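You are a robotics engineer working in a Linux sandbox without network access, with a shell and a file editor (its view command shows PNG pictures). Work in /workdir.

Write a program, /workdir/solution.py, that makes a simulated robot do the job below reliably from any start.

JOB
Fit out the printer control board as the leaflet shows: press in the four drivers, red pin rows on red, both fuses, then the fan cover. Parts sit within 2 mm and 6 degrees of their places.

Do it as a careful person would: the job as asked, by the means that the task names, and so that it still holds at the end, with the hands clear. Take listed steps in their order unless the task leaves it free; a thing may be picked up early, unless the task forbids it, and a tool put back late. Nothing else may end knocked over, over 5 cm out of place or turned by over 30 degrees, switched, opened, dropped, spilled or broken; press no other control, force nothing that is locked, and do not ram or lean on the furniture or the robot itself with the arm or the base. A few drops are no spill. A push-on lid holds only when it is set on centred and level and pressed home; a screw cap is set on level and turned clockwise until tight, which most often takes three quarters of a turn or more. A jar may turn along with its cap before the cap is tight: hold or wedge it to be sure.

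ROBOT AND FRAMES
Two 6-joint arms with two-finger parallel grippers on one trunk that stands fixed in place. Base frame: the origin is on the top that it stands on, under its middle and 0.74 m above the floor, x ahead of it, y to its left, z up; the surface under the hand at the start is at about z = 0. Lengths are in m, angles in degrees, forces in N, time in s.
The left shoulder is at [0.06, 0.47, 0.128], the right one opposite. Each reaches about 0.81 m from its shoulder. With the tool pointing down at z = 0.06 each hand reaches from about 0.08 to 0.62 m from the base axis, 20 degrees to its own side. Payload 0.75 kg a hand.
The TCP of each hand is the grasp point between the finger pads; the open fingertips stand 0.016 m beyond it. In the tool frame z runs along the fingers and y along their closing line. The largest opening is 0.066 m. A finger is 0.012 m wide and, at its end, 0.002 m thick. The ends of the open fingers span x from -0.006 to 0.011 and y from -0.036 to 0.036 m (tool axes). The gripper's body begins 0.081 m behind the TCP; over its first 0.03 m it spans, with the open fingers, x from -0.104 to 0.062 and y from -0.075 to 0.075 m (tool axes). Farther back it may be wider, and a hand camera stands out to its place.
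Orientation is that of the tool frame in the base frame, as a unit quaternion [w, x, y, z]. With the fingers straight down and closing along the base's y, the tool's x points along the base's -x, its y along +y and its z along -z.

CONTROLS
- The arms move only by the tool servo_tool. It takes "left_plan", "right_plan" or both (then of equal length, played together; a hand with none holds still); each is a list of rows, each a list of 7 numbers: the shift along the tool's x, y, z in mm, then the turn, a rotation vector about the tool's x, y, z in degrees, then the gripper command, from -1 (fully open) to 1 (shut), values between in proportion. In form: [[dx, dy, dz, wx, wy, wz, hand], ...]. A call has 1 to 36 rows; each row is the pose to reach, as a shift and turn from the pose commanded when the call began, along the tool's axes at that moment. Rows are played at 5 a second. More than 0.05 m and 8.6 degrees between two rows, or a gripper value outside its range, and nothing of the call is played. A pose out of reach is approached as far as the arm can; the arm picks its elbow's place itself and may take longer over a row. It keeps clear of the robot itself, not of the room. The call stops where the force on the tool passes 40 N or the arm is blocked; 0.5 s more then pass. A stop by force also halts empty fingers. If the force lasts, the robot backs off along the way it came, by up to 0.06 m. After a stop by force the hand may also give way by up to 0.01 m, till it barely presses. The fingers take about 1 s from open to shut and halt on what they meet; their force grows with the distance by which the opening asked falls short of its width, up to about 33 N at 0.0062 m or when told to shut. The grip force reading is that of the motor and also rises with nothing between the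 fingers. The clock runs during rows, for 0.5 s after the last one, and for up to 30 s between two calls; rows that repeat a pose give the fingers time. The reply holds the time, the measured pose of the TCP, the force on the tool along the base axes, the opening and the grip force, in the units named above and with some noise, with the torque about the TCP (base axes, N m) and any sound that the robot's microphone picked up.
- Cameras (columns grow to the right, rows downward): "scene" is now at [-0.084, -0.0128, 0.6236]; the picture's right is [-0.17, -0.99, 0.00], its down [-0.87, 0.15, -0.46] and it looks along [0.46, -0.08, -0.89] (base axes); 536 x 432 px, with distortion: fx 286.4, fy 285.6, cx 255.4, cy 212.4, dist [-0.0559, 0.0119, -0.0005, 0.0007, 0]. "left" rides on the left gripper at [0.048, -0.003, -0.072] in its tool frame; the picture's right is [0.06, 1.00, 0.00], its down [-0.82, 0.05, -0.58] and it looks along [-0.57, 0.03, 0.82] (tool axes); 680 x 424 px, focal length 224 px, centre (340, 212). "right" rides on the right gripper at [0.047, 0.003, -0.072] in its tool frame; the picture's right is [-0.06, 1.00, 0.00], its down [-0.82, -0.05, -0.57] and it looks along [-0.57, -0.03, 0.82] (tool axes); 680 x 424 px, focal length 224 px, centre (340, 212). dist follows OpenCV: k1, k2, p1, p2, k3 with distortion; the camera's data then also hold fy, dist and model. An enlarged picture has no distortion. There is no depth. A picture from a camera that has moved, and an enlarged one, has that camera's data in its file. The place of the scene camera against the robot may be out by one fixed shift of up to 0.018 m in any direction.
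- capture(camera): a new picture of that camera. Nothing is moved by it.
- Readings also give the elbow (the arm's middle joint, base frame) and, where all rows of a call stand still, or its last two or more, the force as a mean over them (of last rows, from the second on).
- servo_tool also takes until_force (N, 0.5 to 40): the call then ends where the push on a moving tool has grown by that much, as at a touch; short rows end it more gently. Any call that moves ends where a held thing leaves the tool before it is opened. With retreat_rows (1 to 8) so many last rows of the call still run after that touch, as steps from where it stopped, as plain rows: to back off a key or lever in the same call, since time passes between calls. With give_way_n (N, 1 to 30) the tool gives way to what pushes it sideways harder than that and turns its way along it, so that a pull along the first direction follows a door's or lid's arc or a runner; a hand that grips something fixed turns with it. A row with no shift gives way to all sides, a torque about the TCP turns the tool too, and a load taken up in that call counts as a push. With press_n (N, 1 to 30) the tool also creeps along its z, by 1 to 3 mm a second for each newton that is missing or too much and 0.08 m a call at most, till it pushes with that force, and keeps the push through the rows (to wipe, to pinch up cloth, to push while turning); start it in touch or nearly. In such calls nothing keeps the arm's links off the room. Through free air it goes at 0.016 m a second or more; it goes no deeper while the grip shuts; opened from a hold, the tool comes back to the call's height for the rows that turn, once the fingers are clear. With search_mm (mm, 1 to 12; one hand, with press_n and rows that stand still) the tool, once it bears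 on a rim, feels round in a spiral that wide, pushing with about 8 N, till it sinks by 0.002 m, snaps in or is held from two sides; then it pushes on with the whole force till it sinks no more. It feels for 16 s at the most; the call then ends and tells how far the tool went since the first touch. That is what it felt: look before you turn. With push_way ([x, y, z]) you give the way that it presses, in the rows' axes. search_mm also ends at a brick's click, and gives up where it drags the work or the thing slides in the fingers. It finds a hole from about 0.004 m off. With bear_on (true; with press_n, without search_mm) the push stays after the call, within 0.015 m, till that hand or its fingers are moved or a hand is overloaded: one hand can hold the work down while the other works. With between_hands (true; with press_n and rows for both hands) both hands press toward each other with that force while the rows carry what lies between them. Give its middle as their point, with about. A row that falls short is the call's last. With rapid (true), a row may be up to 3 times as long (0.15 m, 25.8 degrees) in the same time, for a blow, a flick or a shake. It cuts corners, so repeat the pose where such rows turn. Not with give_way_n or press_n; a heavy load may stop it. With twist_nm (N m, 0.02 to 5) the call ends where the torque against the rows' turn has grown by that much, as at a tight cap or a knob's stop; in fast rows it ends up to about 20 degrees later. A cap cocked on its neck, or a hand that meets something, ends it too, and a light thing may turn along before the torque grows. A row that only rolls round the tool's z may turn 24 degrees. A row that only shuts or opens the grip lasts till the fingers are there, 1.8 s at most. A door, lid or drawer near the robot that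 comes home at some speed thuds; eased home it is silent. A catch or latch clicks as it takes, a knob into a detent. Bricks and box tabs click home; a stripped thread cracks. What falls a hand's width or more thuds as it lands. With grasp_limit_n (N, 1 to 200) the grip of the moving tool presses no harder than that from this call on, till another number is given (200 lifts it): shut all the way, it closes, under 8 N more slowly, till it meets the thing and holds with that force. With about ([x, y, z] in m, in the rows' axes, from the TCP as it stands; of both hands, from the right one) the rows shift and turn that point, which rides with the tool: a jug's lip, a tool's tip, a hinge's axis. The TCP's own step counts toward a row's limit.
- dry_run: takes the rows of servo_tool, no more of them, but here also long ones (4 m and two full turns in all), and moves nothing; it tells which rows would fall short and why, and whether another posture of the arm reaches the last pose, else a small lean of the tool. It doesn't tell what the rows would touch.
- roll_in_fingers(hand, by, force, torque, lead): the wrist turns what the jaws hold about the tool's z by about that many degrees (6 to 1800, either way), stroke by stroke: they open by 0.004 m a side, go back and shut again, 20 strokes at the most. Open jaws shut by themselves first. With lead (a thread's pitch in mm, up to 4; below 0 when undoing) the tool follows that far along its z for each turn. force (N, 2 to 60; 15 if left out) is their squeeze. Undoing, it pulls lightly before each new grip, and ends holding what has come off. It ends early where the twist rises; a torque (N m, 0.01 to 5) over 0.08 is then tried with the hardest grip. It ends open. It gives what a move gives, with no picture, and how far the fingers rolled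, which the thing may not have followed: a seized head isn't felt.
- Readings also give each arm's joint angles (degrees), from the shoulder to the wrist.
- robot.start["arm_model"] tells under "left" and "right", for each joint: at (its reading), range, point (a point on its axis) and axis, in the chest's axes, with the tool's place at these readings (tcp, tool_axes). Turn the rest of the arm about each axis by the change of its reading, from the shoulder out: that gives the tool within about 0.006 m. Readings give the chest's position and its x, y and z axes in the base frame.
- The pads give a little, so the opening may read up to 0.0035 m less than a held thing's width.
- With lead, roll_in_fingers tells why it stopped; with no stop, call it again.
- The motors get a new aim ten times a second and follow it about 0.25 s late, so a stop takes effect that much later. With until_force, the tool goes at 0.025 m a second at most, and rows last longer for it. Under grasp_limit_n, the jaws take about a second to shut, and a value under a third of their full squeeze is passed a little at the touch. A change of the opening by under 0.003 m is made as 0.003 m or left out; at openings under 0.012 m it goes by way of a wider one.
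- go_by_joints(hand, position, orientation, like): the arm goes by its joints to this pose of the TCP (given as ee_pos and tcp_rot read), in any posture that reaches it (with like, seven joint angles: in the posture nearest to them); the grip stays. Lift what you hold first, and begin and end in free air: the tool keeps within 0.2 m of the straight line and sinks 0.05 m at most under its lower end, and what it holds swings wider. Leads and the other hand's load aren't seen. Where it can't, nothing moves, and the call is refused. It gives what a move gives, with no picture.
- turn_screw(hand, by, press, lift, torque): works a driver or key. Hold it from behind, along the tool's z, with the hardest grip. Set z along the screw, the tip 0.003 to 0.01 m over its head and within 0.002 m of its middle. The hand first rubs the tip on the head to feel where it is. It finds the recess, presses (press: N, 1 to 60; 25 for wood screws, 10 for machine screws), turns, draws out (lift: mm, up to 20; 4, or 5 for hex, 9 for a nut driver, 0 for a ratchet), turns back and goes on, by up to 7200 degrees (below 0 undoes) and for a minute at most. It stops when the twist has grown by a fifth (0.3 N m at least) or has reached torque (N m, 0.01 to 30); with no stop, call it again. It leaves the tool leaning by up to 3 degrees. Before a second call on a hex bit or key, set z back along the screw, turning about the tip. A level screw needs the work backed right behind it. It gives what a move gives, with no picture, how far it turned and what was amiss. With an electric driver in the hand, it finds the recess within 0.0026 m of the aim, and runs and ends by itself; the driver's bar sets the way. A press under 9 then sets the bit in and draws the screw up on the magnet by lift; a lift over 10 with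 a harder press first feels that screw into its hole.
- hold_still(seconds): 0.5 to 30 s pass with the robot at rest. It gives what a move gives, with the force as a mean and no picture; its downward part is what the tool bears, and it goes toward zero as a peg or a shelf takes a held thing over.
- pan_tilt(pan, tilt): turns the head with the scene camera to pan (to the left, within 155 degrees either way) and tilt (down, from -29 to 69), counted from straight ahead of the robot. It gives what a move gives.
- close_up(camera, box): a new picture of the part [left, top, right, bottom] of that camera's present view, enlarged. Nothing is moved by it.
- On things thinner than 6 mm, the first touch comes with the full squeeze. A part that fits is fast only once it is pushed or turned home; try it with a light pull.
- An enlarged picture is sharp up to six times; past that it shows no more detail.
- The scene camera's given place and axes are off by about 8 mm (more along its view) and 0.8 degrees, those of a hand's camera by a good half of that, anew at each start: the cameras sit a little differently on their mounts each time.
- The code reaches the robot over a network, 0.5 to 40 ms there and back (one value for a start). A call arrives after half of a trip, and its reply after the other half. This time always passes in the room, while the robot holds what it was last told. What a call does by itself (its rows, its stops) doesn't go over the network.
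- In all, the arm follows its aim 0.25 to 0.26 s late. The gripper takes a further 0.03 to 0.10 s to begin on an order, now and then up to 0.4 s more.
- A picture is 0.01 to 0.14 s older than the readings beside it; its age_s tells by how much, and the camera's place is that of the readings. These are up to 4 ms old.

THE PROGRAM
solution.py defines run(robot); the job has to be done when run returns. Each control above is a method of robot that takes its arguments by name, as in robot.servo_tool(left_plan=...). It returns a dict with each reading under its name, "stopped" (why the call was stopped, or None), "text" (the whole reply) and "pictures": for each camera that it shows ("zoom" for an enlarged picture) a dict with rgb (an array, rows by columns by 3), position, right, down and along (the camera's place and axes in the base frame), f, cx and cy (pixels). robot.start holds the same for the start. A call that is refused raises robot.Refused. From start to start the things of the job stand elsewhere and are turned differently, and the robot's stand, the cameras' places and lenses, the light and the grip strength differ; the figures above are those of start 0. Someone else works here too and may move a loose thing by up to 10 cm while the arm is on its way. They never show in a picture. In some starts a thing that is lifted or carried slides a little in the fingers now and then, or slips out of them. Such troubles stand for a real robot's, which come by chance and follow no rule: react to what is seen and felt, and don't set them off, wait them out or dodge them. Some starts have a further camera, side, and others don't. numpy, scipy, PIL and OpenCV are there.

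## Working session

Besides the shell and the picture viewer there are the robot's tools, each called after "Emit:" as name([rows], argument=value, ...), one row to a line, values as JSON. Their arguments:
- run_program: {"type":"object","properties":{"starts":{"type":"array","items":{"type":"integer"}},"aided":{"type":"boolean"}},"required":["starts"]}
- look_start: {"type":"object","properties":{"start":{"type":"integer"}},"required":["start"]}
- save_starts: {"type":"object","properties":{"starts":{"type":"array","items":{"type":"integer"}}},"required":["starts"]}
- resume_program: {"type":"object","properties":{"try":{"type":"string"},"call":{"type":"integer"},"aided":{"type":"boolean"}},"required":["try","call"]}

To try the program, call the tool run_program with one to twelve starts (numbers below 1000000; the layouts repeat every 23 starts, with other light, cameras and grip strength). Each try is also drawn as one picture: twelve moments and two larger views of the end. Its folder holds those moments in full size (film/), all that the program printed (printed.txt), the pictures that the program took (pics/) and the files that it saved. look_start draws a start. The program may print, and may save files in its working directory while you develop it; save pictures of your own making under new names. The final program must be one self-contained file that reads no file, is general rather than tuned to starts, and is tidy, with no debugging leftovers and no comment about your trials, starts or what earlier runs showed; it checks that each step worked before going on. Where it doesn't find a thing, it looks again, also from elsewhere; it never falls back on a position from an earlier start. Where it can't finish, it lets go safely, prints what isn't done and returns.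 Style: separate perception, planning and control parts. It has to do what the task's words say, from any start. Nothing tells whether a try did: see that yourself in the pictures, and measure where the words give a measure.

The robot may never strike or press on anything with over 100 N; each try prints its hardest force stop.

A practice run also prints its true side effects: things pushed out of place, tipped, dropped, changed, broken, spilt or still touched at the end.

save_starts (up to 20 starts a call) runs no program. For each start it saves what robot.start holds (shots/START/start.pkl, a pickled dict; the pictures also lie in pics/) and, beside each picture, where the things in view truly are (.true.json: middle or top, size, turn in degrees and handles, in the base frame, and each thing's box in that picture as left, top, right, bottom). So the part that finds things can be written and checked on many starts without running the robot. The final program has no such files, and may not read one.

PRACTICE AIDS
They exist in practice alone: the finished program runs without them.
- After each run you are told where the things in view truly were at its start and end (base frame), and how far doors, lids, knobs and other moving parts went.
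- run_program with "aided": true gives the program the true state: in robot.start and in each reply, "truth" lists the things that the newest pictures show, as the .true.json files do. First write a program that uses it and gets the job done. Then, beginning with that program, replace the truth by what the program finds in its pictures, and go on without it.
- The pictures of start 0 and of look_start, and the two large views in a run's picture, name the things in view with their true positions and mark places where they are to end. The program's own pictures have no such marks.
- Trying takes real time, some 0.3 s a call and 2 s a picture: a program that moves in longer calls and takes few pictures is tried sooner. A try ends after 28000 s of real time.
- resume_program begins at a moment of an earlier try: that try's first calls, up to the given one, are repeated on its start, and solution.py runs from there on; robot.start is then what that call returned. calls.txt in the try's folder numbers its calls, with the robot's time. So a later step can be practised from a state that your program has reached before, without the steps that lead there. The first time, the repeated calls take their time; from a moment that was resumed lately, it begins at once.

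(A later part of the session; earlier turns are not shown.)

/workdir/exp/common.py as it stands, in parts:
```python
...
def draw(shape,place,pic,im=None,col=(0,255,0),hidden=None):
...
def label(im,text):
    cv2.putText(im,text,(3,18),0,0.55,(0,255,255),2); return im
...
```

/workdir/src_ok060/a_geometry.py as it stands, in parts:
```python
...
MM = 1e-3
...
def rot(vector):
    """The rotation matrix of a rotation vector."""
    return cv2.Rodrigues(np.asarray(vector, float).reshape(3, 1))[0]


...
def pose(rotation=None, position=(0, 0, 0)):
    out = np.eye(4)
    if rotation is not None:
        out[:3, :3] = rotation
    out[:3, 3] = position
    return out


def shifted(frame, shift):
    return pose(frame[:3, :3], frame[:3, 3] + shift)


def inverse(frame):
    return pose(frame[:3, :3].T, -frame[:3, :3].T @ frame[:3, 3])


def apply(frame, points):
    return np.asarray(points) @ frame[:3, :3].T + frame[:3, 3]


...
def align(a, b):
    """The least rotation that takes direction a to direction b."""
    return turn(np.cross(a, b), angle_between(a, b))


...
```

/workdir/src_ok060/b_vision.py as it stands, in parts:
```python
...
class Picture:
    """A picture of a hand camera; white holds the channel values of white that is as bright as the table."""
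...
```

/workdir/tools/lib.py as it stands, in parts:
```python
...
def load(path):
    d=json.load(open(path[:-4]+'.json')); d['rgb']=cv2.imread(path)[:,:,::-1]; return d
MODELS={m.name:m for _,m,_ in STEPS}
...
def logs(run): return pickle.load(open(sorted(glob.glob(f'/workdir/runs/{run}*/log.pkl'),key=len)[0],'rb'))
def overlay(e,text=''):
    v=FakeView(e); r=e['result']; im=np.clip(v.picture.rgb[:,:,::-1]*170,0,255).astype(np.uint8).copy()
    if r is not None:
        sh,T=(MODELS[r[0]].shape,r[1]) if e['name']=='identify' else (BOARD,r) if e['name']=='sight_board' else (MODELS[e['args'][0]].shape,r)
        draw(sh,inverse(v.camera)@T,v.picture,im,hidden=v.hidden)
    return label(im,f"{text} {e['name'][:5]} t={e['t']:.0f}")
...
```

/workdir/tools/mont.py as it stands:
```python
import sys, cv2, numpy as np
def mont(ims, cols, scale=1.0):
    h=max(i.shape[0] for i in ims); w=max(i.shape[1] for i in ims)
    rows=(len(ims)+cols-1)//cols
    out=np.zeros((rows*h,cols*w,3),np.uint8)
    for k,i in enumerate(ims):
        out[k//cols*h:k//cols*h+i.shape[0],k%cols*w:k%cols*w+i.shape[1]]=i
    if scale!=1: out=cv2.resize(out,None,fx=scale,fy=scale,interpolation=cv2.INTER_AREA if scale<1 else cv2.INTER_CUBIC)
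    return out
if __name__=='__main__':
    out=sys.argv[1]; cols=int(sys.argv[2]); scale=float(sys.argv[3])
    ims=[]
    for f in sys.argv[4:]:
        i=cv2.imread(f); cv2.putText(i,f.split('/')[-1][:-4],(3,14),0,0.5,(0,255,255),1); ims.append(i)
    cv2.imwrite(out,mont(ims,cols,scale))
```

```bash
cd /workdir && cat > dev/held1.py <<'E'
exec(open('/workdir/tools/lib.py').read())
import re
run,t0,t1=sys.argv[1],float(sys.argv[2]),[float(x) for x in sys.argv[3:]]
d='/workdir/runs/'+run
e=min((e for e in logs(run) if e['name']=='take'),key=lambda e:abs(e['t']-t0)); model=MODELS[e['args'][0]]
held=e['mount']@inverse(e['camera'])@e['result']
mid=apply(held,np.array([0,0,5])*MM); held=pose(align(held[:3,1]*np.sign(held[1,1]),Y),mid*[1,0,1])@shifted(held,-mid)
L=open(d+'/notes.txt').read().splitlines(); i=[k for k,l in enumerate(L) if l.startswith('cover') and abs(float(l.split()[-1])-e['t'])<0.2][0]
H=[[float(x) for x in re.findall(r'-?\d+\.?\d*',l)] for l in L[i:] if l.startswith('held')]
F=sorted((f for f in glob.glob(d+'/pics/*.png') if '/000_' not in f),key=lambda f:int(os.path.basename(f).split('_')[0]))
C=[l.split() for l in open(d+'/calls.txt')]; C=[w for w in C if w[3] in ('capture','close_up')]
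P=[(float(w[1]),F[k+1]) for k,w in enumerate(C[:-1]) if w[3]=='capture' and float(w[1])>e['t']+0.5]
ims=[overlay(e)]
for (t,f),h in list(zip(P,H))[:int(t1[0])]:
    m=apply(held,model.shape.middle); held=pose(rot(np.radians(h[5:8])),m+np.array(h[2:5])*MM)@shifted(held,-m)
    D=load(f); pic=Picture(dict(rgb=D['rgb'],f=D['f'],cx=D['cx'],cy=D['cy']),e['white'])
    im=np.clip((pic.rgb[:,:,::-1]**0.5)*220,0,255).astype(np.uint8).copy()
    print(t,f[-20:],h[1],(inverse(e['mount'])@held)[:3,3]*1000,pic.f)
    ims.append(label(draw(model.shape,inverse(e['mount'])@held,pic,im),f'{t}'))
cv2.imwrite('/workdir/v/a.png',mont(ims,3,0.75))
E
ls runs/060_start218/pics | sed -n 400,403p; cat runs/060_start218/pics/$(ls runs/060_start218/pics | grep zoom.json | sed -n 200p) | cut -c1-500; sed -n '/^class View/,/^class Eye/p' src/d_cameras.py | head -70
```

```text
1400_zoom.png
1402_right.json
1402_right.png
1403_zoom.json
{"position": [0.2755, -0.004, 0.1718], "right": [-0.0747, 0.9968, -0.0306], "down": [0.798, 0.0782, 0.5976], "along": [0.5981, 0.0202, -0.8012], "f": 411.9, "cx": 264.7, "cy": 389.1, "age_s": 0.017}
class View:
    """A picture from one posture of an arm. While the arm stays there, parts of it can be enlarged."""

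    def __init__(self, eye, data):
        self.eye, self.picture, self.q = eye, Picture(data, eye.white), eye.joints(data)
        self.screens = [(Shape(finger_blocks(eye.arm.opening, 0.5), 20), np.eye(4))]

    @property
    def tool(self):
        return self.eye.arm.kinematics.forward(self.q + self.eye.arm.offsets)

    @property
    def camera(self):
        return self.tool @ self.eye.mount

    def past(self, shape, place):
        """The same view, knowing that a shape at a pose of the base frame may stand in the way."""
        view = copy.copy(self)
        view.screens = self.screens + [(shape, inverse(self.tool) @ place)]
        return view

    def hidden(self, points):
        """Which of these points (camera frame) the fingers or other screens stand in front of."""
        return np.any([shape.hides(inverse(self.eye.mount) @ place, points) for shape, place in self.screens], axis=0)

    def pixels(self, points):
        """Where points of the base frame lie in the picture, and which of them it shows."""
        local = apply(inverse(self.camera), np.reshape(points, (-1, 3)))
        pixels = self.picture.project(local)
        shown = self.picture.holds(pixels) & (local[:, 2] > 0.01)
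        shown[shown] = ~self.hidden(local[shown])
        return pixels.reshape(np.shape(points)[:-1] + (2,)), shown.reshape(np.shape(points)[:-1])

    def on_plane(self, pixels, height):
        """The points of a level plane that are seen at these pixels."""
        rays = self.picture.rays(pixels) @ self.camera[:3, :3].T
        return self.camera[:3, 3] + rays * (height - self.camera[2, 3]) / np.minimum(rays[..., 2:], -1e-3)

    def enlarge(self, points, border=0.0):
        """A close-up that takes in these points of the base frame, with a border (m) around them."""
        local = apply(inverse(self.camera), np.reshape(points, (-1, 3)))
        pixels = np.clip(self.picture.project(local), 0, self.picture.size)
        extent = np.ptp(pixels, axis=0) + 2 * border * self.picture.f / max(local[:, 2].mean(), 0.03)
        size = self.picture.size * np.clip(np.max(extent / self.picture.size), 1 / 6, 0.95)
        corner = np.clip((pixels.min(0) + pixels.max(0) - size) / 2, 0, self.picture.size - size)
        box = np.round(np.concatenate([corner, corner + size])).astype(int).tolist()
        data = self.eye.robot.close_up(camera=self.eye.arm.side, box=box)["pictures"]["zoom"]
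        self.q = self.eye.joints(data)
        return Picture(data, self.eye.white)

    def outline(self, blocks, border, picture=None):
        """The pixels of a picture that blocks (corners in the base frame) cover, with a border."""
        picture = picture or self.picture
        mask = np.zeros(picture.rgb.shape[:2], np.uint8)
        for corners in apply(inverse(self.camera), np.reshape(blocks, (-1, 8, 3))):
            if corners[:, 2].min() > 0.005:
                fill_outline(mask, picture.project(corners), 1)
        return cv2.dilate(mask, np.ones((2 * border + 1,) * 2)) > 0

    def accounted(self, picture):
        """The pixels of a picture that show the fingers, or the screens' colours where these belong."""
        mask = self.outline(self.fingers, 0, picture)
        for shape, place in self.screens[1:]:
            for colour in set(shape.materials) - {"dark", "metal"}:
                blocks = apply(self.tool @ place, shape.blocks[np.array(shape.materials) == colour])
                mask |= self.outline(blocks, 3, picture) & (picture.likeness(colour) > 0.5)
        return mask

    @property
    def fingers(self):
```

```bash
cd /workdir && python3 dev/held1.py 060_start218 971.4 5; sed -n '/^class Eye/,/^class Cal/p' src/d_cameras.py | head -50
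```

```text
975.8 18/pics/844_zoom.png 0.975 [  0.5  -19.21  94.12] 1204.3
983.0 18/pics/847_zoom.png 0.694 [  0.5  -19.14  93.98] 1201.4
986.5 18/pics/852_zoom.png 0.733 [  0.49 -19.12  93.84] 1189.2
992.8 18/pics/863_zoom.png 0.701 [  0.41 -18.4   93.49] 1189.2
994.0 18/pics/867_zoom.png 0.66 [  0.41 -18.28  93.45] 990.8
class Eye:
    """The camera on one hand. mount is its calibrated pose in the tool frame."""

    def __init__(self, robot, arm):
        self.robot, self.arm = robot, arm
        self.read_mount = inverse(arm.read_tool) @ camera_pose(robot.start["pictures"][arm.side])
        self.mount = self.read_mount
        self.white = None

    def look(self):
        data = self.robot.capture(camera=self.arm.side)["pictures"][self.arm.side]
        if self.white is None:
            self.white = table_white(data["rgb"])
        return View(self, data)

    def joints(self, data):
        return self.arm.kinematics.solve(camera_pose(data) @ inverse(self.read_mount))[0]

    def aimed_at(self, point, distance, yaw, tilt):
        """The tool pose from which a point is seen at a distance, above the fingertips."""
        tool = pointing_down(point, yaw, tilt)
        return shifted(tool, -tool[:3, :3] @ (self.read_mount[:3, 3] + distance * unit([-0.2, 0, 1])))


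class View:
    """A picture from one posture of an arm. While the arm stays there, parts of it can be enlarged."""

    def __init__(self, eye, data):
        self.eye, self.picture, self.q = eye, Picture(data, eye.white), eye.joints(data)
        self.screens = [(Shape(finger_blocks(eye.arm.opening, 0.5), 20), np.eye(4))]

    @property
    def tool(self):
        return self.eye.arm.kinematics.forward(self.q + self.eye.arm.offsets)

    @property
    def camera(self):
        return self.tool @ self.eye.mount

    def past(self, shape, place):
        """The same view, knowing that a shape at a pose of the base frame may stand in the way."""
        view = copy.copy(self)
        view.screens = self.screens + [(shape, inverse(self.tool) @ place)]
        return view

    def hidden(self, points):
        """Which of these points (camera frame) the fingers or other screens stand in front of."""
        return np.any([shape.hides(inverse(self.eye.mount) @ place, points) for shape, place in self.screens], axis=0)

    def pixels(self, points):
```

View /workdir/v/a.png

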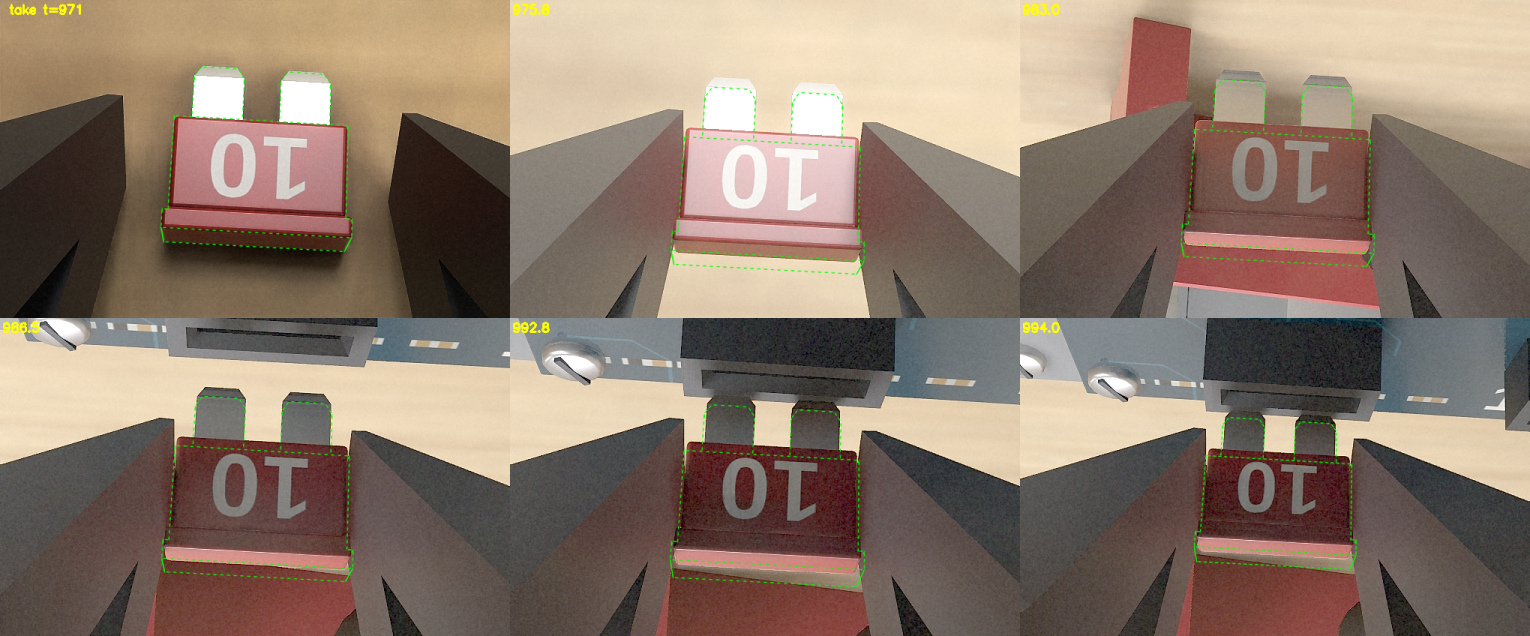

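```bash
cd /workdir && cat > dev/skew.py <<'E'
exec(open('/workdir/tools/lib.py').read())
for d in sorted(glob.glob('/workdir/runs/'+sys.argv[1]+'*')):
    run=os.path.basename(d); M=pickle.load(open(d+'/moves.pkl','rb')); out={'left':[],'right':[]}
    for e in logs(run):
        if e['name'] not in('track','sight_in_seat','take'): continue
        m=[m for m in M if abs(m[0]-e['t'])<1e-6]
        if m:
            T=e['camera']@inverse(e['mount']); out[m[0][1]].append([*(T[:3,:3].T@(T[:3,3]-m[0][7])*1000),e['name']=='take'])
    print(run[-3:],*[f"{s}: {np.median(np.array(v)[:,:3],0)} sd {np.array(v)[:,:3].std(0)} n{len(v)}" for s,v in out.items() if v])
E
python3 dev/skew.py 060; python3 dev/skew.py 059_start211
```

```text
215 left: [ 1.34 -0.09  0.35] sd [0.02 0.01 0.02] n2 right: [0.1  0.3  0.28] sd [0.28 0.16 0.18] n38
216 left: [ 0.48 -0.31  0.01] sd [0.11 0.37 0.18] n4 right: [0.77 0.16 0.43] sd [0.33 0.28 0.18] n40
217 left: [ 0.14  0.03 -0.08] sd [0.92 0.39 0.2 ] n8 right: [-0.12  0.47  0.21] sd [0.26 0.25 0.18] n32
218 left: [-0.21 -0.59  0.06] sd [1.1  0.55 0.46] n34 right: [ 0.02 -0.23 -0.05] sd [0.39 0.21 0.13] n22
219 left: [ 0.15 -0.35  0.18] sd [0.27 0.83 0.1 ] n6 right: [ 0.34 -0.14  0.17] sd [0.28 0.21 0.17] n40
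220 left: [ 0.6   0.16 -0.01] sd [0.56 0.34 0.21] n16 right: [0.27 0.27 0.08] sd [0.2  0.21 0.15] n28
221 left: [ 0.28 -0.22 -0.07] sd [0.81 0.56 0.27] n23 right: [0.35 0.2  0.32] sd [0.31 0.2  0.18] n20
222 left: [-0.33  0.01  0.19] sd [1.14 0.55 0.2 ] n20 right: [-0.41 -0.3   0.  ] sd [0.57 0.24 0.17] n23
236 left: [-1.61 -1.03 -0.25] sd [0.95 0.62 0.24] n10 right: [0.25 0.   0.  ] sd [0.36 0.27 0.16] n31
211 left: [-0.2  -0.05  0.16] sd [0.89 0.52 0.41] n26 right: [-0.13 -0.17  0.19] sd [0.22 0.16 0.15] n23
```

```bash
cd /workdir && sed -n '/^class Kinematics/,$p' src/a_geometry.py; cat > dev/skew2.py <<'E'
exec(open('/workdir/tools/lib.py').read())
run=sys.argv[1]; M=pickle.load(open(f'/workdir/runs/{run}/moves.pkl','rb'))
for e in logs(run):
    m=[m for m in M if abs(m[0]-e['t'])<1e-6]
    if m and m[0][1]==sys.argv[2] and e['name'] in('track','sight_in_seat','take'):
        T=e['camera']@inverse(e['mount']); d=(T[:3,3]-m[0][7])*1000
        print(round(e['t']),e['name'][:5],'tool',T[:3,:3].T@d,'world',d,'q',np.degrees(m[0][3]).round())
E
python3 dev/skew2.py 060_start218 left | head -34
```

```text
class Kinematics:
    """One arm: waist, shoulder, elbow, forearm roll, wrist pitch and wrist roll."""

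    USED = [0, 1, 3, 4, 5, 6]

    def __init__(self, model, chest):
        points = np.array(model["point"])[self.USED] + chest
        axes = np.array(model["axis"])[self.USED]
        tcp = np.array(model["tcp"]) + chest
        self.shoulder = points[1]
        self.upper, self.fore, self.tool = (np.linalg.norm(a - b) for a, b in (
            (points[2], points[1]), (points[4], points[2]), (tcp, points[4])))
        self.signs = np.sign([axes[0, 2], 1, 1, axes[3] @ (points[4] - points[2]), 1, axes[5] @ (tcp - points[4])])
        at = self.from_reading(model["at"])
        outward = np.array([math.cos(at[0]), math.sin(at[0]), 0])
        self.crank = math.atan2((points[2] - points[1]) @ outward, points[2, 2] - points[1, 2]) - at[1]
        self.limits = np.sort(np.radians(np.array(model["range"])[self.USED]) * self.signs[:, None], axis=1)

    def from_reading(self, degrees):
        return np.radians(np.array(degrees)[self.USED]) * self.signs

    def to_reading(self, q):
        return np.insert(np.degrees(q * self.signs), 2, 0.0).tolist()

    def chain(self, q):
        """The tool's pose, with a point on each joint's axis and the axes."""
        waist = rot(Z * q[0])
        elbow = self.shoulder + self.upper * (waist @ rot(Y * (q[1] + self.crank)))[:, 2]
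        fore = waist @ rot(Y * (q[1] + q[2]))
        wrist = elbow + self.fore * fore[:, 2]
        rolled = fore @ rot(Z * q[3])
        tool = rolled @ rot(Y * q[4]) @ rot(Z * q[5])
        points = np.array([self.shoulder, self.shoulder, elbow, wrist, wrist, wrist])
        axes = np.array([Z, waist[:, 1], waist[:, 1], fore[:, 2], rolled[:, 1], tool[:, 2]])
        return pose(tool, wrist + self.tool * tool[:, 2]), points, axes

    def forward(self, q):
        return self.chain(q)[0]

    def jacobian(self, q):
        tool, points, axes = self.chain(q)
        return np.vstack([np.cross(axes, tool[:3, 3] - points).T, axes.T])

    def refine(self, q, tool):
        """The joint angles near q that give a tool pose."""
        now = self.forward(q)
        miss = np.concatenate([tool[:3, 3] - now[:3, 3], rotvec(tool @ inverse(now))])
        weights = np.array([12.0, 12.0, 12.0, 1.0, 1.0, 1.0])
        jacobian = self.jacobian(q) * weights[:, None]
        return q + np.linalg.solve(jacobian.T @ jacobian + np.eye(6), jacobian.T @ (weights * miss))

    def solve(self, tools):
        """Joint angles (elbow up, wrist bent) for one tool pose or many, and the room left to the nearest limit."""
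        reach = tools[..., :3, 3] - self.tool * tools[..., :3, 2] - self.shoulder
        bend = np.arccos(np.clip((np.sum(reach ** 2, -1) - self.upper ** 2 - self.fore ** 2)
                                 / (2 * self.upper * self.fore), -1, 1))
        lean = np.arctan2(np.hypot(reach[..., 0], reach[..., 1]), reach[..., 2]) - np.arctan2(
            self.fore * np.sin(bend), self.upper + self.fore * np.cos(bend))
        heading = np.arctan2(reach[..., 1], reach[..., 0])
        c, s, down, up = np.cos(heading), np.sin(heading), np.sin(lean + bend), np.cos(lean + bend)
        fore = np.stack([c * up, s * up, -down, -s, c, 0 * c, c * down, s * down, up], -1)
        rest = fore.reshape(c.shape + (3, 3)) @ tools[..., :3, :3]
        pitch = np.arccos(np.clip(rest[..., 2, 2], -1, 1))
        q = np.stack([heading, lean - self.crank, bend + self.crank, np.arctan2(rest[..., 1, 2], rest[..., 0, 2]),
                      pitch, np.arctan2(rest[..., 2, 1], -rest[..., 2, 0])], -1)
        room = np.minimum(q - self.limits[:, 0], self.limits[:, 1] - q).min(-1)
        return q, np.minimum(room, np.minimum(bend - 0.3, pitch - 0.15))
252 sight tool [-0.14 -0.17  0.04] world [ 0.14 -0.17 -0.04] q [-57.  27.  76.   1.  75. -58.]
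272 sight tool [ 0.09 -0.13  0.16] world [-0.08 -0.13 -0.16] q [-57.  27.  77.   1.  74. -58.]
284 track tool [-0.25 -0.53 -0.27] world [ 0.07 -0.57  0.3 ] q [-51.  45.  52.   5.  76. -37.]
290 take tool [-0.2  -0.45 -0.22] world [ 0.04 -0.48  0.25] q [-51.  48.  56.   5.  69. -38.]
327 track tool [-1.65 -1.26 -0.11] world [-1.65  0.99 -0.8 ] q [-98.   1. 131.  36.  62.  51.]
335 take tool [-1.06 -0.97 -0.27] world [-1.19  0.77 -0.34] q [-98.   8. 133.  39.  55.  44.]
372 track tool [-2.46 -1.22  0.25] world [-2.64  0.75  0.28] q [-55.  -1. 122. -12.  62. 120.]
379 take tool [-2.43 -0.8   0.3 ] world [-2.54  0.33  0.23] q [-55.   5. 126. -13.  54. 122.]
421 sight tool [-0.22 -0.09 -0.08] world [ 0.22 -0.09  0.08] q [-59.  33.  67.   1.  79. -60.]
440 sight tool [ 0.1  -0.31  0.06] world [-0.1  -0.31 -0.06] q [-59.  33.  66.   1.  79. -60.]
599 sight tool [-0.04 -0.12  0.02] world [ 0.04 -0.12 -0.02] q [-61.  39.  55.   1.  83. -62.]
618 sight tool [-0.26 -0.   -0.11] world [0.26 0.   0.11] q [-61.  39.  56.   1.  83. -62.]
732 sight tool [-2.43 -0.94 -0.13] world [-2.44  0.93  0.14] q [-63.  47.  41.   1.  91. 116.]
751 sight tool [-2.32 -1.05  0.11] world [-2.32  1.03 -0.13] q [-63.  46.  43.   1.  88. 116.]
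811 track tool [ 0.26 -1.73  0.42] world [-1.78  0.16 -0.2 ] q [-68.  22. 101.   8.  90.  10.]
821 take tool [ 0.15 -1.82  0.45] world [-1.86  0.06 -0.28] q [-68.  26. 103.   8.  83.   8.]
925 track tool [-0.56 -1.62  0.07] world [-1.53 -0.79 -0.06] q [-62.  -5. 129.   1.  53.  19.]
934 take tool [-0.45 -1.63 -0.52] world [-1.55 -0.65  0.54] q [-62.   2. 133.   0.  43.  20.]
962 track tool [ 0.68 -0.11  1.23] world [-1.34 -0.09 -0.44] q [-43.  19. 109. -26.  85. -32.]
971 take tool [ 0.63 -0.11  1.33] world [-1.37 -0.09 -0.54] q [-43.  26. 110. -26.  79. -29.]
1152 track tool [ 0.59 -0.12  0.92] world [-0.98 -0.12 -0.49] q [-46.  12. 114. -21.  76. -38.]
1161 take tool [ 0.54 -0.01  0.84] world [-0.9  -0.01 -0.44] q [-46.  18. 116. -22.  69. -35.]
1270 track tool [ 0.81 -0.61  0.62] world [-1.14 -0.33 -0.06] q [-62.  27.  87. -23.  88. -43.]
1278 take tool [ 0.39 -0.56  1.17] world [-1.09 -0.31 -0.75] q [-62.  31.  91. -24.  82. -40.]
1313 track tool [-2.35 -0.8  -0.04] world [-2.37  0.74 -0.  ] q [-64.  -3. 127.   2.  54. 113.]
1322 take tool [-2.44 -0.61  0.19] world [-2.45  0.58 -0.22] q [-64.   4. 130.   2.  44. 113.]
1358 track tool [-1.3  -1.   -0.63] world [-1.4   1.   -0.33] q [-100.   10.  122.   45.   62.   54.]
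1367 take tool [-1.15 -0.89 -0.04] world [-0.92  0.89 -0.69] q [-100.   17.  123.   48.   57.   47.]
1413 sight tool [-2.21 -0.97  0.18] world [-2.22  0.95 -0.18] q [-64.  22.  85.   1.  71. 115.]
1432 sight tool [-2.22 -0.82  0.01] world [-2.23  0.81 -0.  ] q [-63.  22.  86.   1.  71. 116.]
1562 sight tool [0.15 0.08 0.09] world [-0.15  0.07 -0.09] q [-65.  30.  73.   1.  76. -66.]
1581 sight tool [-0.09  0.03  0.16] world [ 0.09  0.03 -0.16] q [-65.  30.  73.   1.  76. -66.]
1662 sight tool [ 0.23 -0.27  0.02] world [-0.23 -0.27 -0.02] q [-60.  35.  57.   1.  86. -61.]
1682 sight tool [-0.07 -0.22  0.06] world [ 0.07 -0.21 -0.06] q [-60.  35.  57.   1.  86. -61.]
```

```bash
cd /workdir && cat > dev/skew3.py <<'E'
exec(open('/workdir/tools/lib.py').read())
for d in sorted(glob.glob('/workdir/runs/06[0-9]*')+glob.glob('/workdir/runs/059*')):
    run=os.path.basename(d); M=pickle.load(open(d+'/moves.pkl','rb')); out={'left':[],'right':[]}
    for e in logs(run):
        m=[m for m in M if abs(m[0]-e['t'])<1e-6]
        if m and e['t']>130:
            T=e['camera']@inverse(e['mount']); out[m[0][1]].append((T[:3,:3],(T[:3,3]-m[0][7])*1000))
    s=run[-3:]
    for side,v in out.items():
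        if len(v)<8: continue
        A=np.vstack([np.hstack([np.eye(3),-R]) for R,_ in v]); y=np.concatenate([x for _,x in v])
        x=np.linalg.lstsq(A,y,rcond=1e-3)[0]; s+=f" | {side} n{len(v)} b {x[:3]} rms {y.std():.2f}->{(A@x-y).std():.2f}"
    print(s)
E
python3 dev/skew3.py; python3 - <<'E'
import pickle,glob
d=pickle.load(open(sorted(glob.glob('/workdir/shots/*/start.pkl'))[0],'rb')); print({k:v for k,v in d.items() if 'left' in k})
E
```

```text
206 | left n8 b [0.68 0.49 1.25] rms 0.56->0.13 | right n34 b [ 0.2  -0.16  0.45] rms 0.38->0.16
208 | left n9 b [ 0.32 -0.96  1.47] rms 0.64->0.15 | right n44 b [-0.1  -0.03  0.64] rms 0.36->0.17
209 | left n27 b [ 0.94 -0.69  1.22] rms 0.71->0.15 | right n105 b [0.05 0.22 0.07] rms 0.99->0.96
210 | right n38 b [-0.09 -0.31  0.54] rms 0.29->0.14
211 | left n32 b [-0.92 -0.22  1.2 ] rms 0.63->0.16 | right n30 b [ 0.15 -0.03  0.61] rms 0.46->0.39
212 | left n43 b [0.46 0.94 1.33] rms 0.69->0.20 | right n33 b [ 0.12 -0.12  0.52] rms 0.35->0.17
213 | left n17 b [-0.6  -0.57  1.03] rms 0.64->0.13 | right n33 b [-0.09  0.28  0.31] rms 0.21->0.15
214 | left n20 b [-0.99 -0.65  1.25] rms 0.96->0.16 | right n28 b [-0.14  0.17  0.49] rms 0.28->0.16
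215 | right n38 b [-0.13 -0.08  0.85] rms 0.32->0.13
216 | right n40 b [ 0.31 -0.08  0.56] rms 0.56->0.17
217 | left n8 b [1.05 0.21 1.46] rms 0.61->0.14 | right n33 b [-0.01 -0.25  0.77] rms 0.35->0.15
218 | left n43 b [-1.16  0.34  1.43] rms 0.81->0.16 | right n22 b [0.05 0.2  0.59] rms 0.25->0.15
219 | left n17 b [0.05 0.97 1.87] rms 0.72->0.16 | right n45 b [0.21 0.03 0.51] rms 0.30->0.14
220 | left n17 b [ 0.79 -0.08  0.97] rms 0.60->0.16 | right n28 b [-0.03 -0.2   0.63] rms 0.29->0.13
221 | left n38 b [0.68 0.77 1.15] rms 0.61->0.17 | right n21 b [ 0.19 -0.16  0.58] rms 0.33->0.15
222 | left n21 b [-1.41 -0.37  1.38] rms 0.82->0.17 | right n26 b [-0.16  0.25  0.82] rms 0.36->0.15
236 | left n15 b [-0.92  0.61  1.4 ] rms 0.95->0.15 | right n35 b [0.15 0.29 0.54] rms 0.26->0.14
{'left_ee_pos': [0.353, 0.0337, 0.2154], 'left_tcp_rot': [-0.003, 0.0, 1.0, 0.005], 'left_wrist_force': [-0.5, 1.3, -0.7], 'left_torque': [-0.06, -0.03, 0.01], 'left_opening': 0.066, 'left_finger_force': 0.0, 'left_joint angles': [56.1, 43.1, 0.0, 25.6, 0.0, 112.0, 56.1], 'left_elbow': [0.1991, 0.2639, 0.306]}
```

```bash
cd /workdir && wc -l src/*.py && cat build.sh && cat src/a_geometry.py
```

```text
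   167 src/a_geometry.py
   312 src/b_vision.py
   170 src/c_models.py
   210 src/d_cameras.py
   366 src/e_scene.py
   329 src/f_planning.py
   218 src/h_control.py
   519 src/i_job.py
  2291 total
#!/bin/bash
cd /workdir
if [ $# -eq 0 ]; then cat src/[a-y]_*.py | grep -v '#D$' > solution.py; else cat src/[a-y]_*.py exp/common.py "$@" > solution.py; fi
python3 -m py_compile solution.py && wc -l solution.py
"""Fits out the printer control board: four drivers, two fuses, then the fan cover.

The hand cameras find the board and the parts by fitting block models to pictures, and the board serves to
calibrate both arms. Each part is turned by regrasping until it can be held upright, is lined up over its seat,
lowered by feel and pressed home, and is then checked. After any mishap the table is looked over anew.
"""

import copy
import functools
import itertools
import math
from dataclasses import dataclass

import cv2
import numpy as np
from scipy import ndimage
from scipy.optimize import least_squares
from scipy.spatial.transform import Rotation

MM = 1e-3
X, Y, Z = np.eye(3)


class Interrupted(Exception):
    """A step did not go as planned; the job looks again and plans anew."""


# ======================================================================================
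# Geometry: poses are 4x4 matrices, lengths are in metres, angles in radians
# ======================================================================================

def unit(v):
    v = np.asarray(v, float)
    return v / (np.linalg.norm(v, axis=-1, keepdims=True) + 1e-12)


def rot(vector):
    """The rotation matrix of a rotation vector."""
    return cv2.Rodrigues(np.asarray(vector, float).reshape(3, 1))[0]


def turn(axis, degrees):
    return rot(unit(axis) * math.radians(degrees))


def rotvec(matrix):
    return Rotation.from_matrix(matrix[:3, :3]).as_rotvec()


def pose(rotation=None, position=(0, 0, 0)):
    out = np.eye(4)
    if rotation is not None:
        out[:3, :3] = rotation
    out[:3, 3] = position
    return out


def shifted(frame, shift):
    return pose(frame[:3, :3], frame[:3, 3] + shift)


def inverse(frame):
    return pose(frame[:3, :3].T, -frame[:3, :3].T @ frame[:3, 3])


def apply(frame, points):
    return np.asarray(points) @ frame[:3, :3].T + frame[:3, 3]


def blend(a, b, share):
    """The pose that lies a share of the straight way from a to b."""
    return pose(a[:3, :3] @ rot(share * rotvec(inverse(a) @ b)), a[:3, 3] + share * (b[:3, 3] - a[:3, 3]))


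def gap(a, b):
    """Distance (m) and angle (degrees) between two poses."""
    return float(np.linalg.norm(a[:3, 3] - b[:3, 3])), math.degrees(np.linalg.norm(rotvec(inverse(a) @ b)))


def angle_between(a, b):
    return math.degrees(math.acos(np.clip(unit(a) @ unit(b), -1, 1)))


def align(a, b):
    """The least rotation that takes direction a to direction b."""
    return turn(np.cross(a, b), angle_between(a, b))


def axes_from(y, z):
    """Right-handed axes with this z, and y as near to the given one as may be."""
    z = unit(z)
    x = unit(np.cross(y, z))
    return np.column_stack([x, np.cross(z, x), z])


def pointing_down(position, yaw=0.0, tilt=0.0):
    """A tool pose. At yaw 0 the hand camera is toward the robot; a positive tilt lowers the camera's side."""
    return pose(turn(Z, yaw) @ np.diag([-1.0, 1.0, -1.0]) @ turn(Y, -tilt), position)


class Kinematics:
    """One arm: waist, shoulder, elbow, forearm roll, wrist pitch and wrist roll."""

    USED = [0, 1, 3, 4, 5, 6]

    def __init__(self, model, chest):
        points = np.array(model["point"])[self.USED] + chest
        axes = np.array(model["axis"])[self.USED]
        tcp = np.array(model["tcp"]) + chest
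        self.shoulder = points[1]
        self.upper, self.fore, self.tool = (np.linalg.norm(a - b) for a, b in (
            (points[2], points[1]), (points[4], points[2]), (tcp, points[4])))
        self.signs = np.sign([axes[0, 2], 1, 1, axes[3] @ (points[4] - points[2]), 1, axes[5] @ (tcp - points[4])])
        at = self.from_reading(model["at"])
        outward = np.array([math.cos(at[0]), math.sin(at[0]), 0])
        self.crank = math.atan2((points[2] - points[1]) @ outward, points[2, 2] - points[1, 2]) - at[1]
        self.limits = np.sort(np.radians(np.array(model["range"])[self.USED]) * self.signs[:, None], axis=1)

    def from_reading(self, degrees):
        return np.radians(np.array(degrees)[self.USED]) * self.signs

    def to_reading(self, q):
        return np.insert(np.degrees(q * self.signs), 2, 0.0).tolist()

    def chain(self, q):
        """The tool's pose, with a point on each joint's axis and the axes."""
        waist = rot(Z * q[0])
        elbow = self.shoulder + self.upper * (waist @ rot(Y * (q[1] + self.crank)))[:, 2]
        fore = waist @ rot(Y * (q[1] + q[2]))
        wrist = elbow + self.fore * fore[:, 2]
        rolled = fore @ rot(Z * q[3])
        tool = rolled @ rot(Y * q[4]) @ rot(Z * q[5])
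        points = np.array([self.shoulder, self.shoulder, elbow, wrist, wrist, wrist])
        axes = np.array([Z, waist[:, 1], waist[:, 1], fore[:, 2], rolled[:, 1], tool[:, 2]])
        return pose(tool, wrist + self.tool * tool[:, 2]), points, axes

    def forward(self, q):
        return self.chain(q)[0]

    def jacobian(self, q):
        tool, points, axes = self.chain(q)
        return np.vstack([np.cross(axes, tool[:3, 3] - points).T, axes.T])

    def refine(self, q, tool):
        """The joint angles near q that give a tool pose."""
        now = self.forward(q)
        miss = np.concatenate([tool[:3, 3] - now[:3, 3], rotvec(tool @ inverse(now))])
        weights = np.array([12.0, 12.0, 12.0, 1.0, 1.0, 1.0])
        jacobian = self.jacobian(q) * weights[:, None]
        return q + np.linalg.solve(jacobian.T @ jacobian + np.eye(6), jacobian.T @ (weights * miss))

    def solve(self, tools):
        """Joint angles (elbow up, wrist bent) for one tool pose or many, and the room left to the nearest limit."""
        reach = tools[..., :3, 3] - self.tool * tools[..., :3, 2] - self.shoulder
        bend = np.arccos(np.clip((np.sum(reach ** 2, -1) - self.upper ** 2 - self.fore ** 2)
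                                 / (2 * self.upper * self.fore), -1, 1))
        lean = np.arctan2(np.hypot(reach[..., 0], reach[..., 1]), reach[..., 2]) - np.arctan2(
            self.fore * np.sin(bend), self.upper + self.fore * np.cos(bend))
        heading = np.arctan2(reach[..., 1], reach[..., 0])
        c, s, down, up = np.cos(heading), np.sin(heading), np.sin(lean + bend), np.cos(lean + bend)
        fore = np.stack([c * up, s * up, -down, -s, c, 0 * c, c * down, s * down, up], -1)
        rest = fore.reshape(c.shape + (3, 3)) @ tools[..., :3, :3]
        pitch = np.arccos(np.clip(rest[..., 2, 2], -1, 1))
        q = np.stack([heading, lean - self.crank, bend + self.crank, np.arctan2(rest[..., 1, 2], rest[..., 0, 2]),
                      pitch, np.arctan2(rest[..., 2, 1], -rest[..., 2, 0])], -1)
        room = np.minimum(q - self.limits[:, 0], self.limits[:, 1] - q).min(-1)
        return q, np.minimum(room, np.minimum(bend - 0.3, pitch - 0.15))
```

```bash
cd /workdir && cat src/d_cameras.py
```

```text
# ======================================================================================
# Perception: the hand cameras, the board, and calibration of the arms against it
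# ======================================================================================

def camera_pose(data):
    axes = np.column_stack([data["right"], data["down"], data["along"]])
    return pose(Rotation.from_matrix(axes).as_matrix(), data["position"])


def table_white(rgb):
    """White as bright as the table, from a picture in which the table is the commonest bright colour."""
    colours = rgb[:260:3, ::3].reshape(-1, 3).astype(np.float32) + 1
    colours = colours[colours.sum(1) > 0.5 * np.median(colours.sum(1))]
    tints = np.log(colours[:, ::2] / colours[:, 1:2])
    distances = np.linalg.norm(tints - np.log(TABLE_TINT[::2] / TABLE_TINT[1]), axis=1)
    chosen = distances < 0.3
    for _ in range(5):
        chosen = np.linalg.norm(tints - np.median(tints[chosen] if chosen.any() else tints, 0), axis=1) < 0.12
    return np.median(colours[chosen], 0) / TABLE_TINT


def fill_outline(canvas, pixels, value):
    corners = np.round(np.clip(pixels, -30000, 30000) * 8).astype(np.int32)
    cv2.fillConvexPoly(canvas, cv2.convexHull(corners), value, shift=3)


class Eye:
    """The camera on one hand. mount is its calibrated pose in the tool frame."""

    def __init__(self, robot, arm):
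        self.robot, self.arm = robot, arm
        self.read_mount = inverse(arm.read_tool) @ camera_pose(robot.start["pictures"][arm.side])
        self.mount = self.read_mount
        self.white = None

    def look(self):
        data = self.robot.capture(camera=self.arm.side)["pictures"][self.arm.side]
        if self.white is None:
            self.white = table_white(data["rgb"])
        return View(self, data)

    def joints(self, data):
        return self.arm.kinematics.solve(camera_pose(data) @ inverse(self.read_mount))[0]

    def aimed_at(self, point, distance, yaw, tilt):
        """The tool pose from which a point is seen at a distance, above the fingertips."""
        tool = pointing_down(point, yaw, tilt)
        return shifted(tool, -tool[:3, :3] @ (self.read_mount[:3, 3] + distance * unit([-0.2, 0, 1])))


class View:
    """A picture from one posture of an arm. While the arm stays there, parts of it can be enlarged."""

    def __init__(self, eye, data):
        self.eye, self.picture, self.q = eye, Picture(data, eye.white), eye.joints(data)
        self.screens = [(Shape(finger_blocks(eye.arm.opening, 0.5), 20), np.eye(4))]

    @property
    def tool(self):
        return self.eye.arm.kinematics.forward(self.q + self.eye.arm.offsets)

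    @property
    def camera(self):
        return self.tool @ self.eye.mount

    def past(self, shape, place):
        """The same view, knowing that a shape at a pose of the base frame may stand in the way."""
        view = copy.copy(self)
        view.screens = self.screens + [(shape, inverse(self.tool) @ place)]
        return view

    def hidden(self, points):
        """Which of these points (camera frame) the fingers or other screens stand in front of."""
        return np.any([shape.hides(inverse(self.eye.mount) @ place, points) for shape, place in self.screens], axis=0)

    def pixels(self, points):
        """Where points of the base frame lie in the picture, and which of them it shows."""
        local = apply(inverse(self.camera), np.reshape(points, (-1, 3)))
        pixels = self.picture.project(local)
        shown = self.picture.holds(pixels) & (local[:, 2] > 0.01)
        shown[shown] = ~self.hidden(local[shown])
        return pixels.reshape(np.shape(points)[:-1] + (2,)), shown.reshape(np.shape(points)[:-1])

    def on_plane(self, pixels, height):
        """The points of a level plane that are seen at these pixels."""
        rays = self.picture.rays(pixels) @ self.camera[:3, :3].T
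        return self.camera[:3, 3] + rays * (height - self.camera[2, 3]) / np.minimum(rays[..., 2:], -1e-3)

    def enlarge(self, points, border=0.0):
        """A close-up that takes in these points of the base frame, with a border (m) around them."""
        local = apply(inverse(self.camera), np.reshape(points, (-1, 3)))
        pixels = np.clip(self.picture.project(local), 0, self.picture.size)
        extent = np.ptp(pixels, axis=0) + 2 * border * self.picture.f / max(local[:, 2].mean(), 0.03)
        size = self.picture.size * np.clip(np.max(extent / self.picture.size), 1 / 6, 0.95)
        corner = np.clip((pixels.min(0) + pixels.max(0) - size) / 2, 0, self.picture.size - size)
        box = np.round(np.concatenate([corner, corner + size])).astype(int).tolist()
        data = self.eye.robot.close_up(camera=self.eye.arm.side, box=box)["pictures"]["zoom"]
        self.q = self.eye.joints(data)
        return Picture(data, self.eye.white)

    def outline(self, blocks, border, picture=None):
        """The pixels of a picture that blocks (corners in the base frame) cover, with a border."""
        picture = picture or self.picture
        mask = np.zeros(picture.rgb.shape[:2], np.uint8)
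        for corners in apply(inverse(self.camera), np.reshape(blocks, (-1, 8, 3))):
            if corners[:, 2].min() > 0.005:
                fill_outline(mask, picture.project(corners), 1)
        return cv2.dilate(mask, np.ones((2 * border + 1,) * 2)) > 0

    def accounted(self, picture):
        """The pixels of a picture that show the fingers, or the screens' colours where these belong."""
        mask = self.outline(self.fingers, 0, picture)
        for shape, place in self.screens[1:]:
            for colour in set(shape.materials) - {"dark", "metal"}:
                blocks = apply(self.tool @ place, shape.blocks[np.array(shape.materials) == colour])
                mask |= self.outline(blocks, 3, picture) & (picture.likeness(colour) > 0.5)
        return mask

    @property
    def fingers(self):
        return apply(self.tool, self.screens[0][0].corners)

    def fit(self, shape, place, pictures, reaches, prior=belief(20, 15)):
        """Fits a shape from a guessed pose in the base frame."""
        return fit_shape(shape, inverse(self.camera) @ place, pictures, reaches, self.hidden, prior)


def sight_fingers(view):
    """The tool's pose in the camera's frame, from the open fingers seen against the table."""
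    opening = view.eye.arm.opening
    shape, guess = Shape(finger_blocks(opening), 1.0), inverse(view.eye.mount)
    fits = [fit_shape(shape, shifted(guess, np.array([x, y, 0]) * MM), [view.picture], (5, 4, 3, 2, 1.5, 1),
                      prior=belief(8, 1))
            for x in (-4, 0, 4) for y in (-4, 0, 4)]
    best = max(fits, key=lambda fit: fit.quality * fit.count)
    tips = [apply(view.camera @ best.place, [4 * MM, side * (opening / 2 + 6 * MM), 6 * MM]) for side in (-1, 1)]
    pictures = [view.picture] + [view.enlarge(tip, 12 * MM) for tip in tips]
    return shape, fit_shape(shape, best.place, pictures, (1, 0.8, 0.5, 0.3), prior=belief(8, 1))


def sight_board(view, guess, leeway, yaws=(-4, 0, 4)):
    """The fit of the board within leeway (m) of a guessed pose, turned by any of these yaws; or None."""
    picture = view.enlarge(apply(guess, BOARD.corners), leeway)
    places = [inverse(view.camera) @ guess @ pose(turn(Z, yaw)) for yaw in yaws]
    ranked = scan(BOARD, places, picture, 2 * MM, leeway, view.outline(view.fingers, 0, picture))
    fits = [view.fit(BOARD, view.camera @ start, [picture], (8, 6, 4, 3, 2, 1.5, 1), belief(40, 8))
            for start in places + [place for _, place in ranked[:2]]]
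    supports = [edge_support(BOARD, fit.place, picture, view.hidden)[0] * (fit.count > 120) for fit in fits]
    if max(supports) < 0.55:
        return None
    return view.fit(BOARD, view.camera @ fits[np.argmax(supports)].place, [picture], (1, 0.6, 0.5))


def search_board(view):
    """Looks for the board where a rectangle of its size covers the table. Returns its fit or None."""
    cell, yaws = 3 * MM, range(0, 180, 5)
    grid = np.stack(np.meshgrid(np.arange(0, 0.6, cell), np.arange(-0.4, 0.4, cell), [0.0], indexing="ij"), -1)[:, :, 0]
    pixels, shown = view.pixels(grid + Z * 4 * MM)
    table = (sample(view.picture.likeness("table"), pixels) - 0.5) * shown
    window, scores = grid[:91, :91] - grid[45, 45], []
    for yaw in yaws:
        outside = (np.abs(window @ turn(Z, yaw)) - BOARD.corners.max(0))[..., :2].max(-1)
        inner, rim = outside < 0, np.abs(outside) < 15 * MM
        kernel = sum(weight * zone / zone.sum() for weight, zone in ((2, rim & ~inner), (-1, rim & inner), (-1, inner)))
        scores.append(cv2.filter2D(table, -1, kernel, borderType=cv2.BORDER_CONSTANT))
    score, turned = np.max(scores, axis=0), np.argmax(scores, axis=0)
    peaks = map(tuple, np.argwhere(score == ndimage.maximum_filter(score, 31)))
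    for peak in sorted(peaks, key=lambda peak: -score[peak])[:3]:
        fit = sight_board(view, pose(turn(Z, yaws[turned[peak]]), grid[peak]), 12 * MM, (0, 180))
        if fit:
            return fit
    return None


class Calibration:
    """Finds the joints' offsets, the cameras' mounts and the board's pose that explain all sightings."""

    def __init__(self, eyes):
        self.eyes = eyes
        self.sightings = []
        self.board = None
        self.values = np.zeros(3 + 12 * len(eyes))

    def add(self, eye, q, shape, fit):
        """A sighting of the board from joint angles q, or of the fingers if q is None."""
        floor = np.array([0.3 * MM] * 3 + [0.0015] * 3) * (1 if q is not None else 0.4)
        spread = np.linalg.inv(fit.information + np.eye(6)) + np.diag(floor ** 2)
        self.sightings.append((eye, q, shape.middle, fit.place, np.linalg.cholesky(np.linalg.inv(spread)).T))
        if q is not None and self.board is None:
            board = eye.arm.kinematics.forward(q) @ eye.mount @ fit.place
            self.values[:3] = board[0, 3], board[1, 3], math.atan2(board[1, 0], board[0, 0])
        self.misses(least_squares(self.misses, self.values, x_scale=0.01, loss="soft_l1", f_scale=2.0, max_nfev=12).x)

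    def misses(self, values):
        """Adopts the values and tells how badly they fit."""
        self.values = values
        misses = []
        for eye, own in zip(self.eyes, values[3:].reshape(-1, 12)):
            eye.arm.offsets, eye.mount = own[:6], eye.read_mount @ pose(rot(own[6:9]), own[9:])
            misses.append(own / ([0.05] * 6 + [0.009] * 3 + [5 * MM] * 3))
        for eye, q, middle, place, weights in self.sightings:
            expected = inverse(eye.mount)
            if q is not None:
                self.board = pose(rot(Z * values[2]), [values[0], values[1], 0])
                expected = expected @ inverse(eye.arm.kinematics.forward(q + eye.arm.offsets)) @ self.board
            misses.append(weights @ np.concatenate([apply(place, middle) - apply(expected, middle),
                                                    rotvec(place @ inverse(expected))]))
        return np.concatenate(misses)
```

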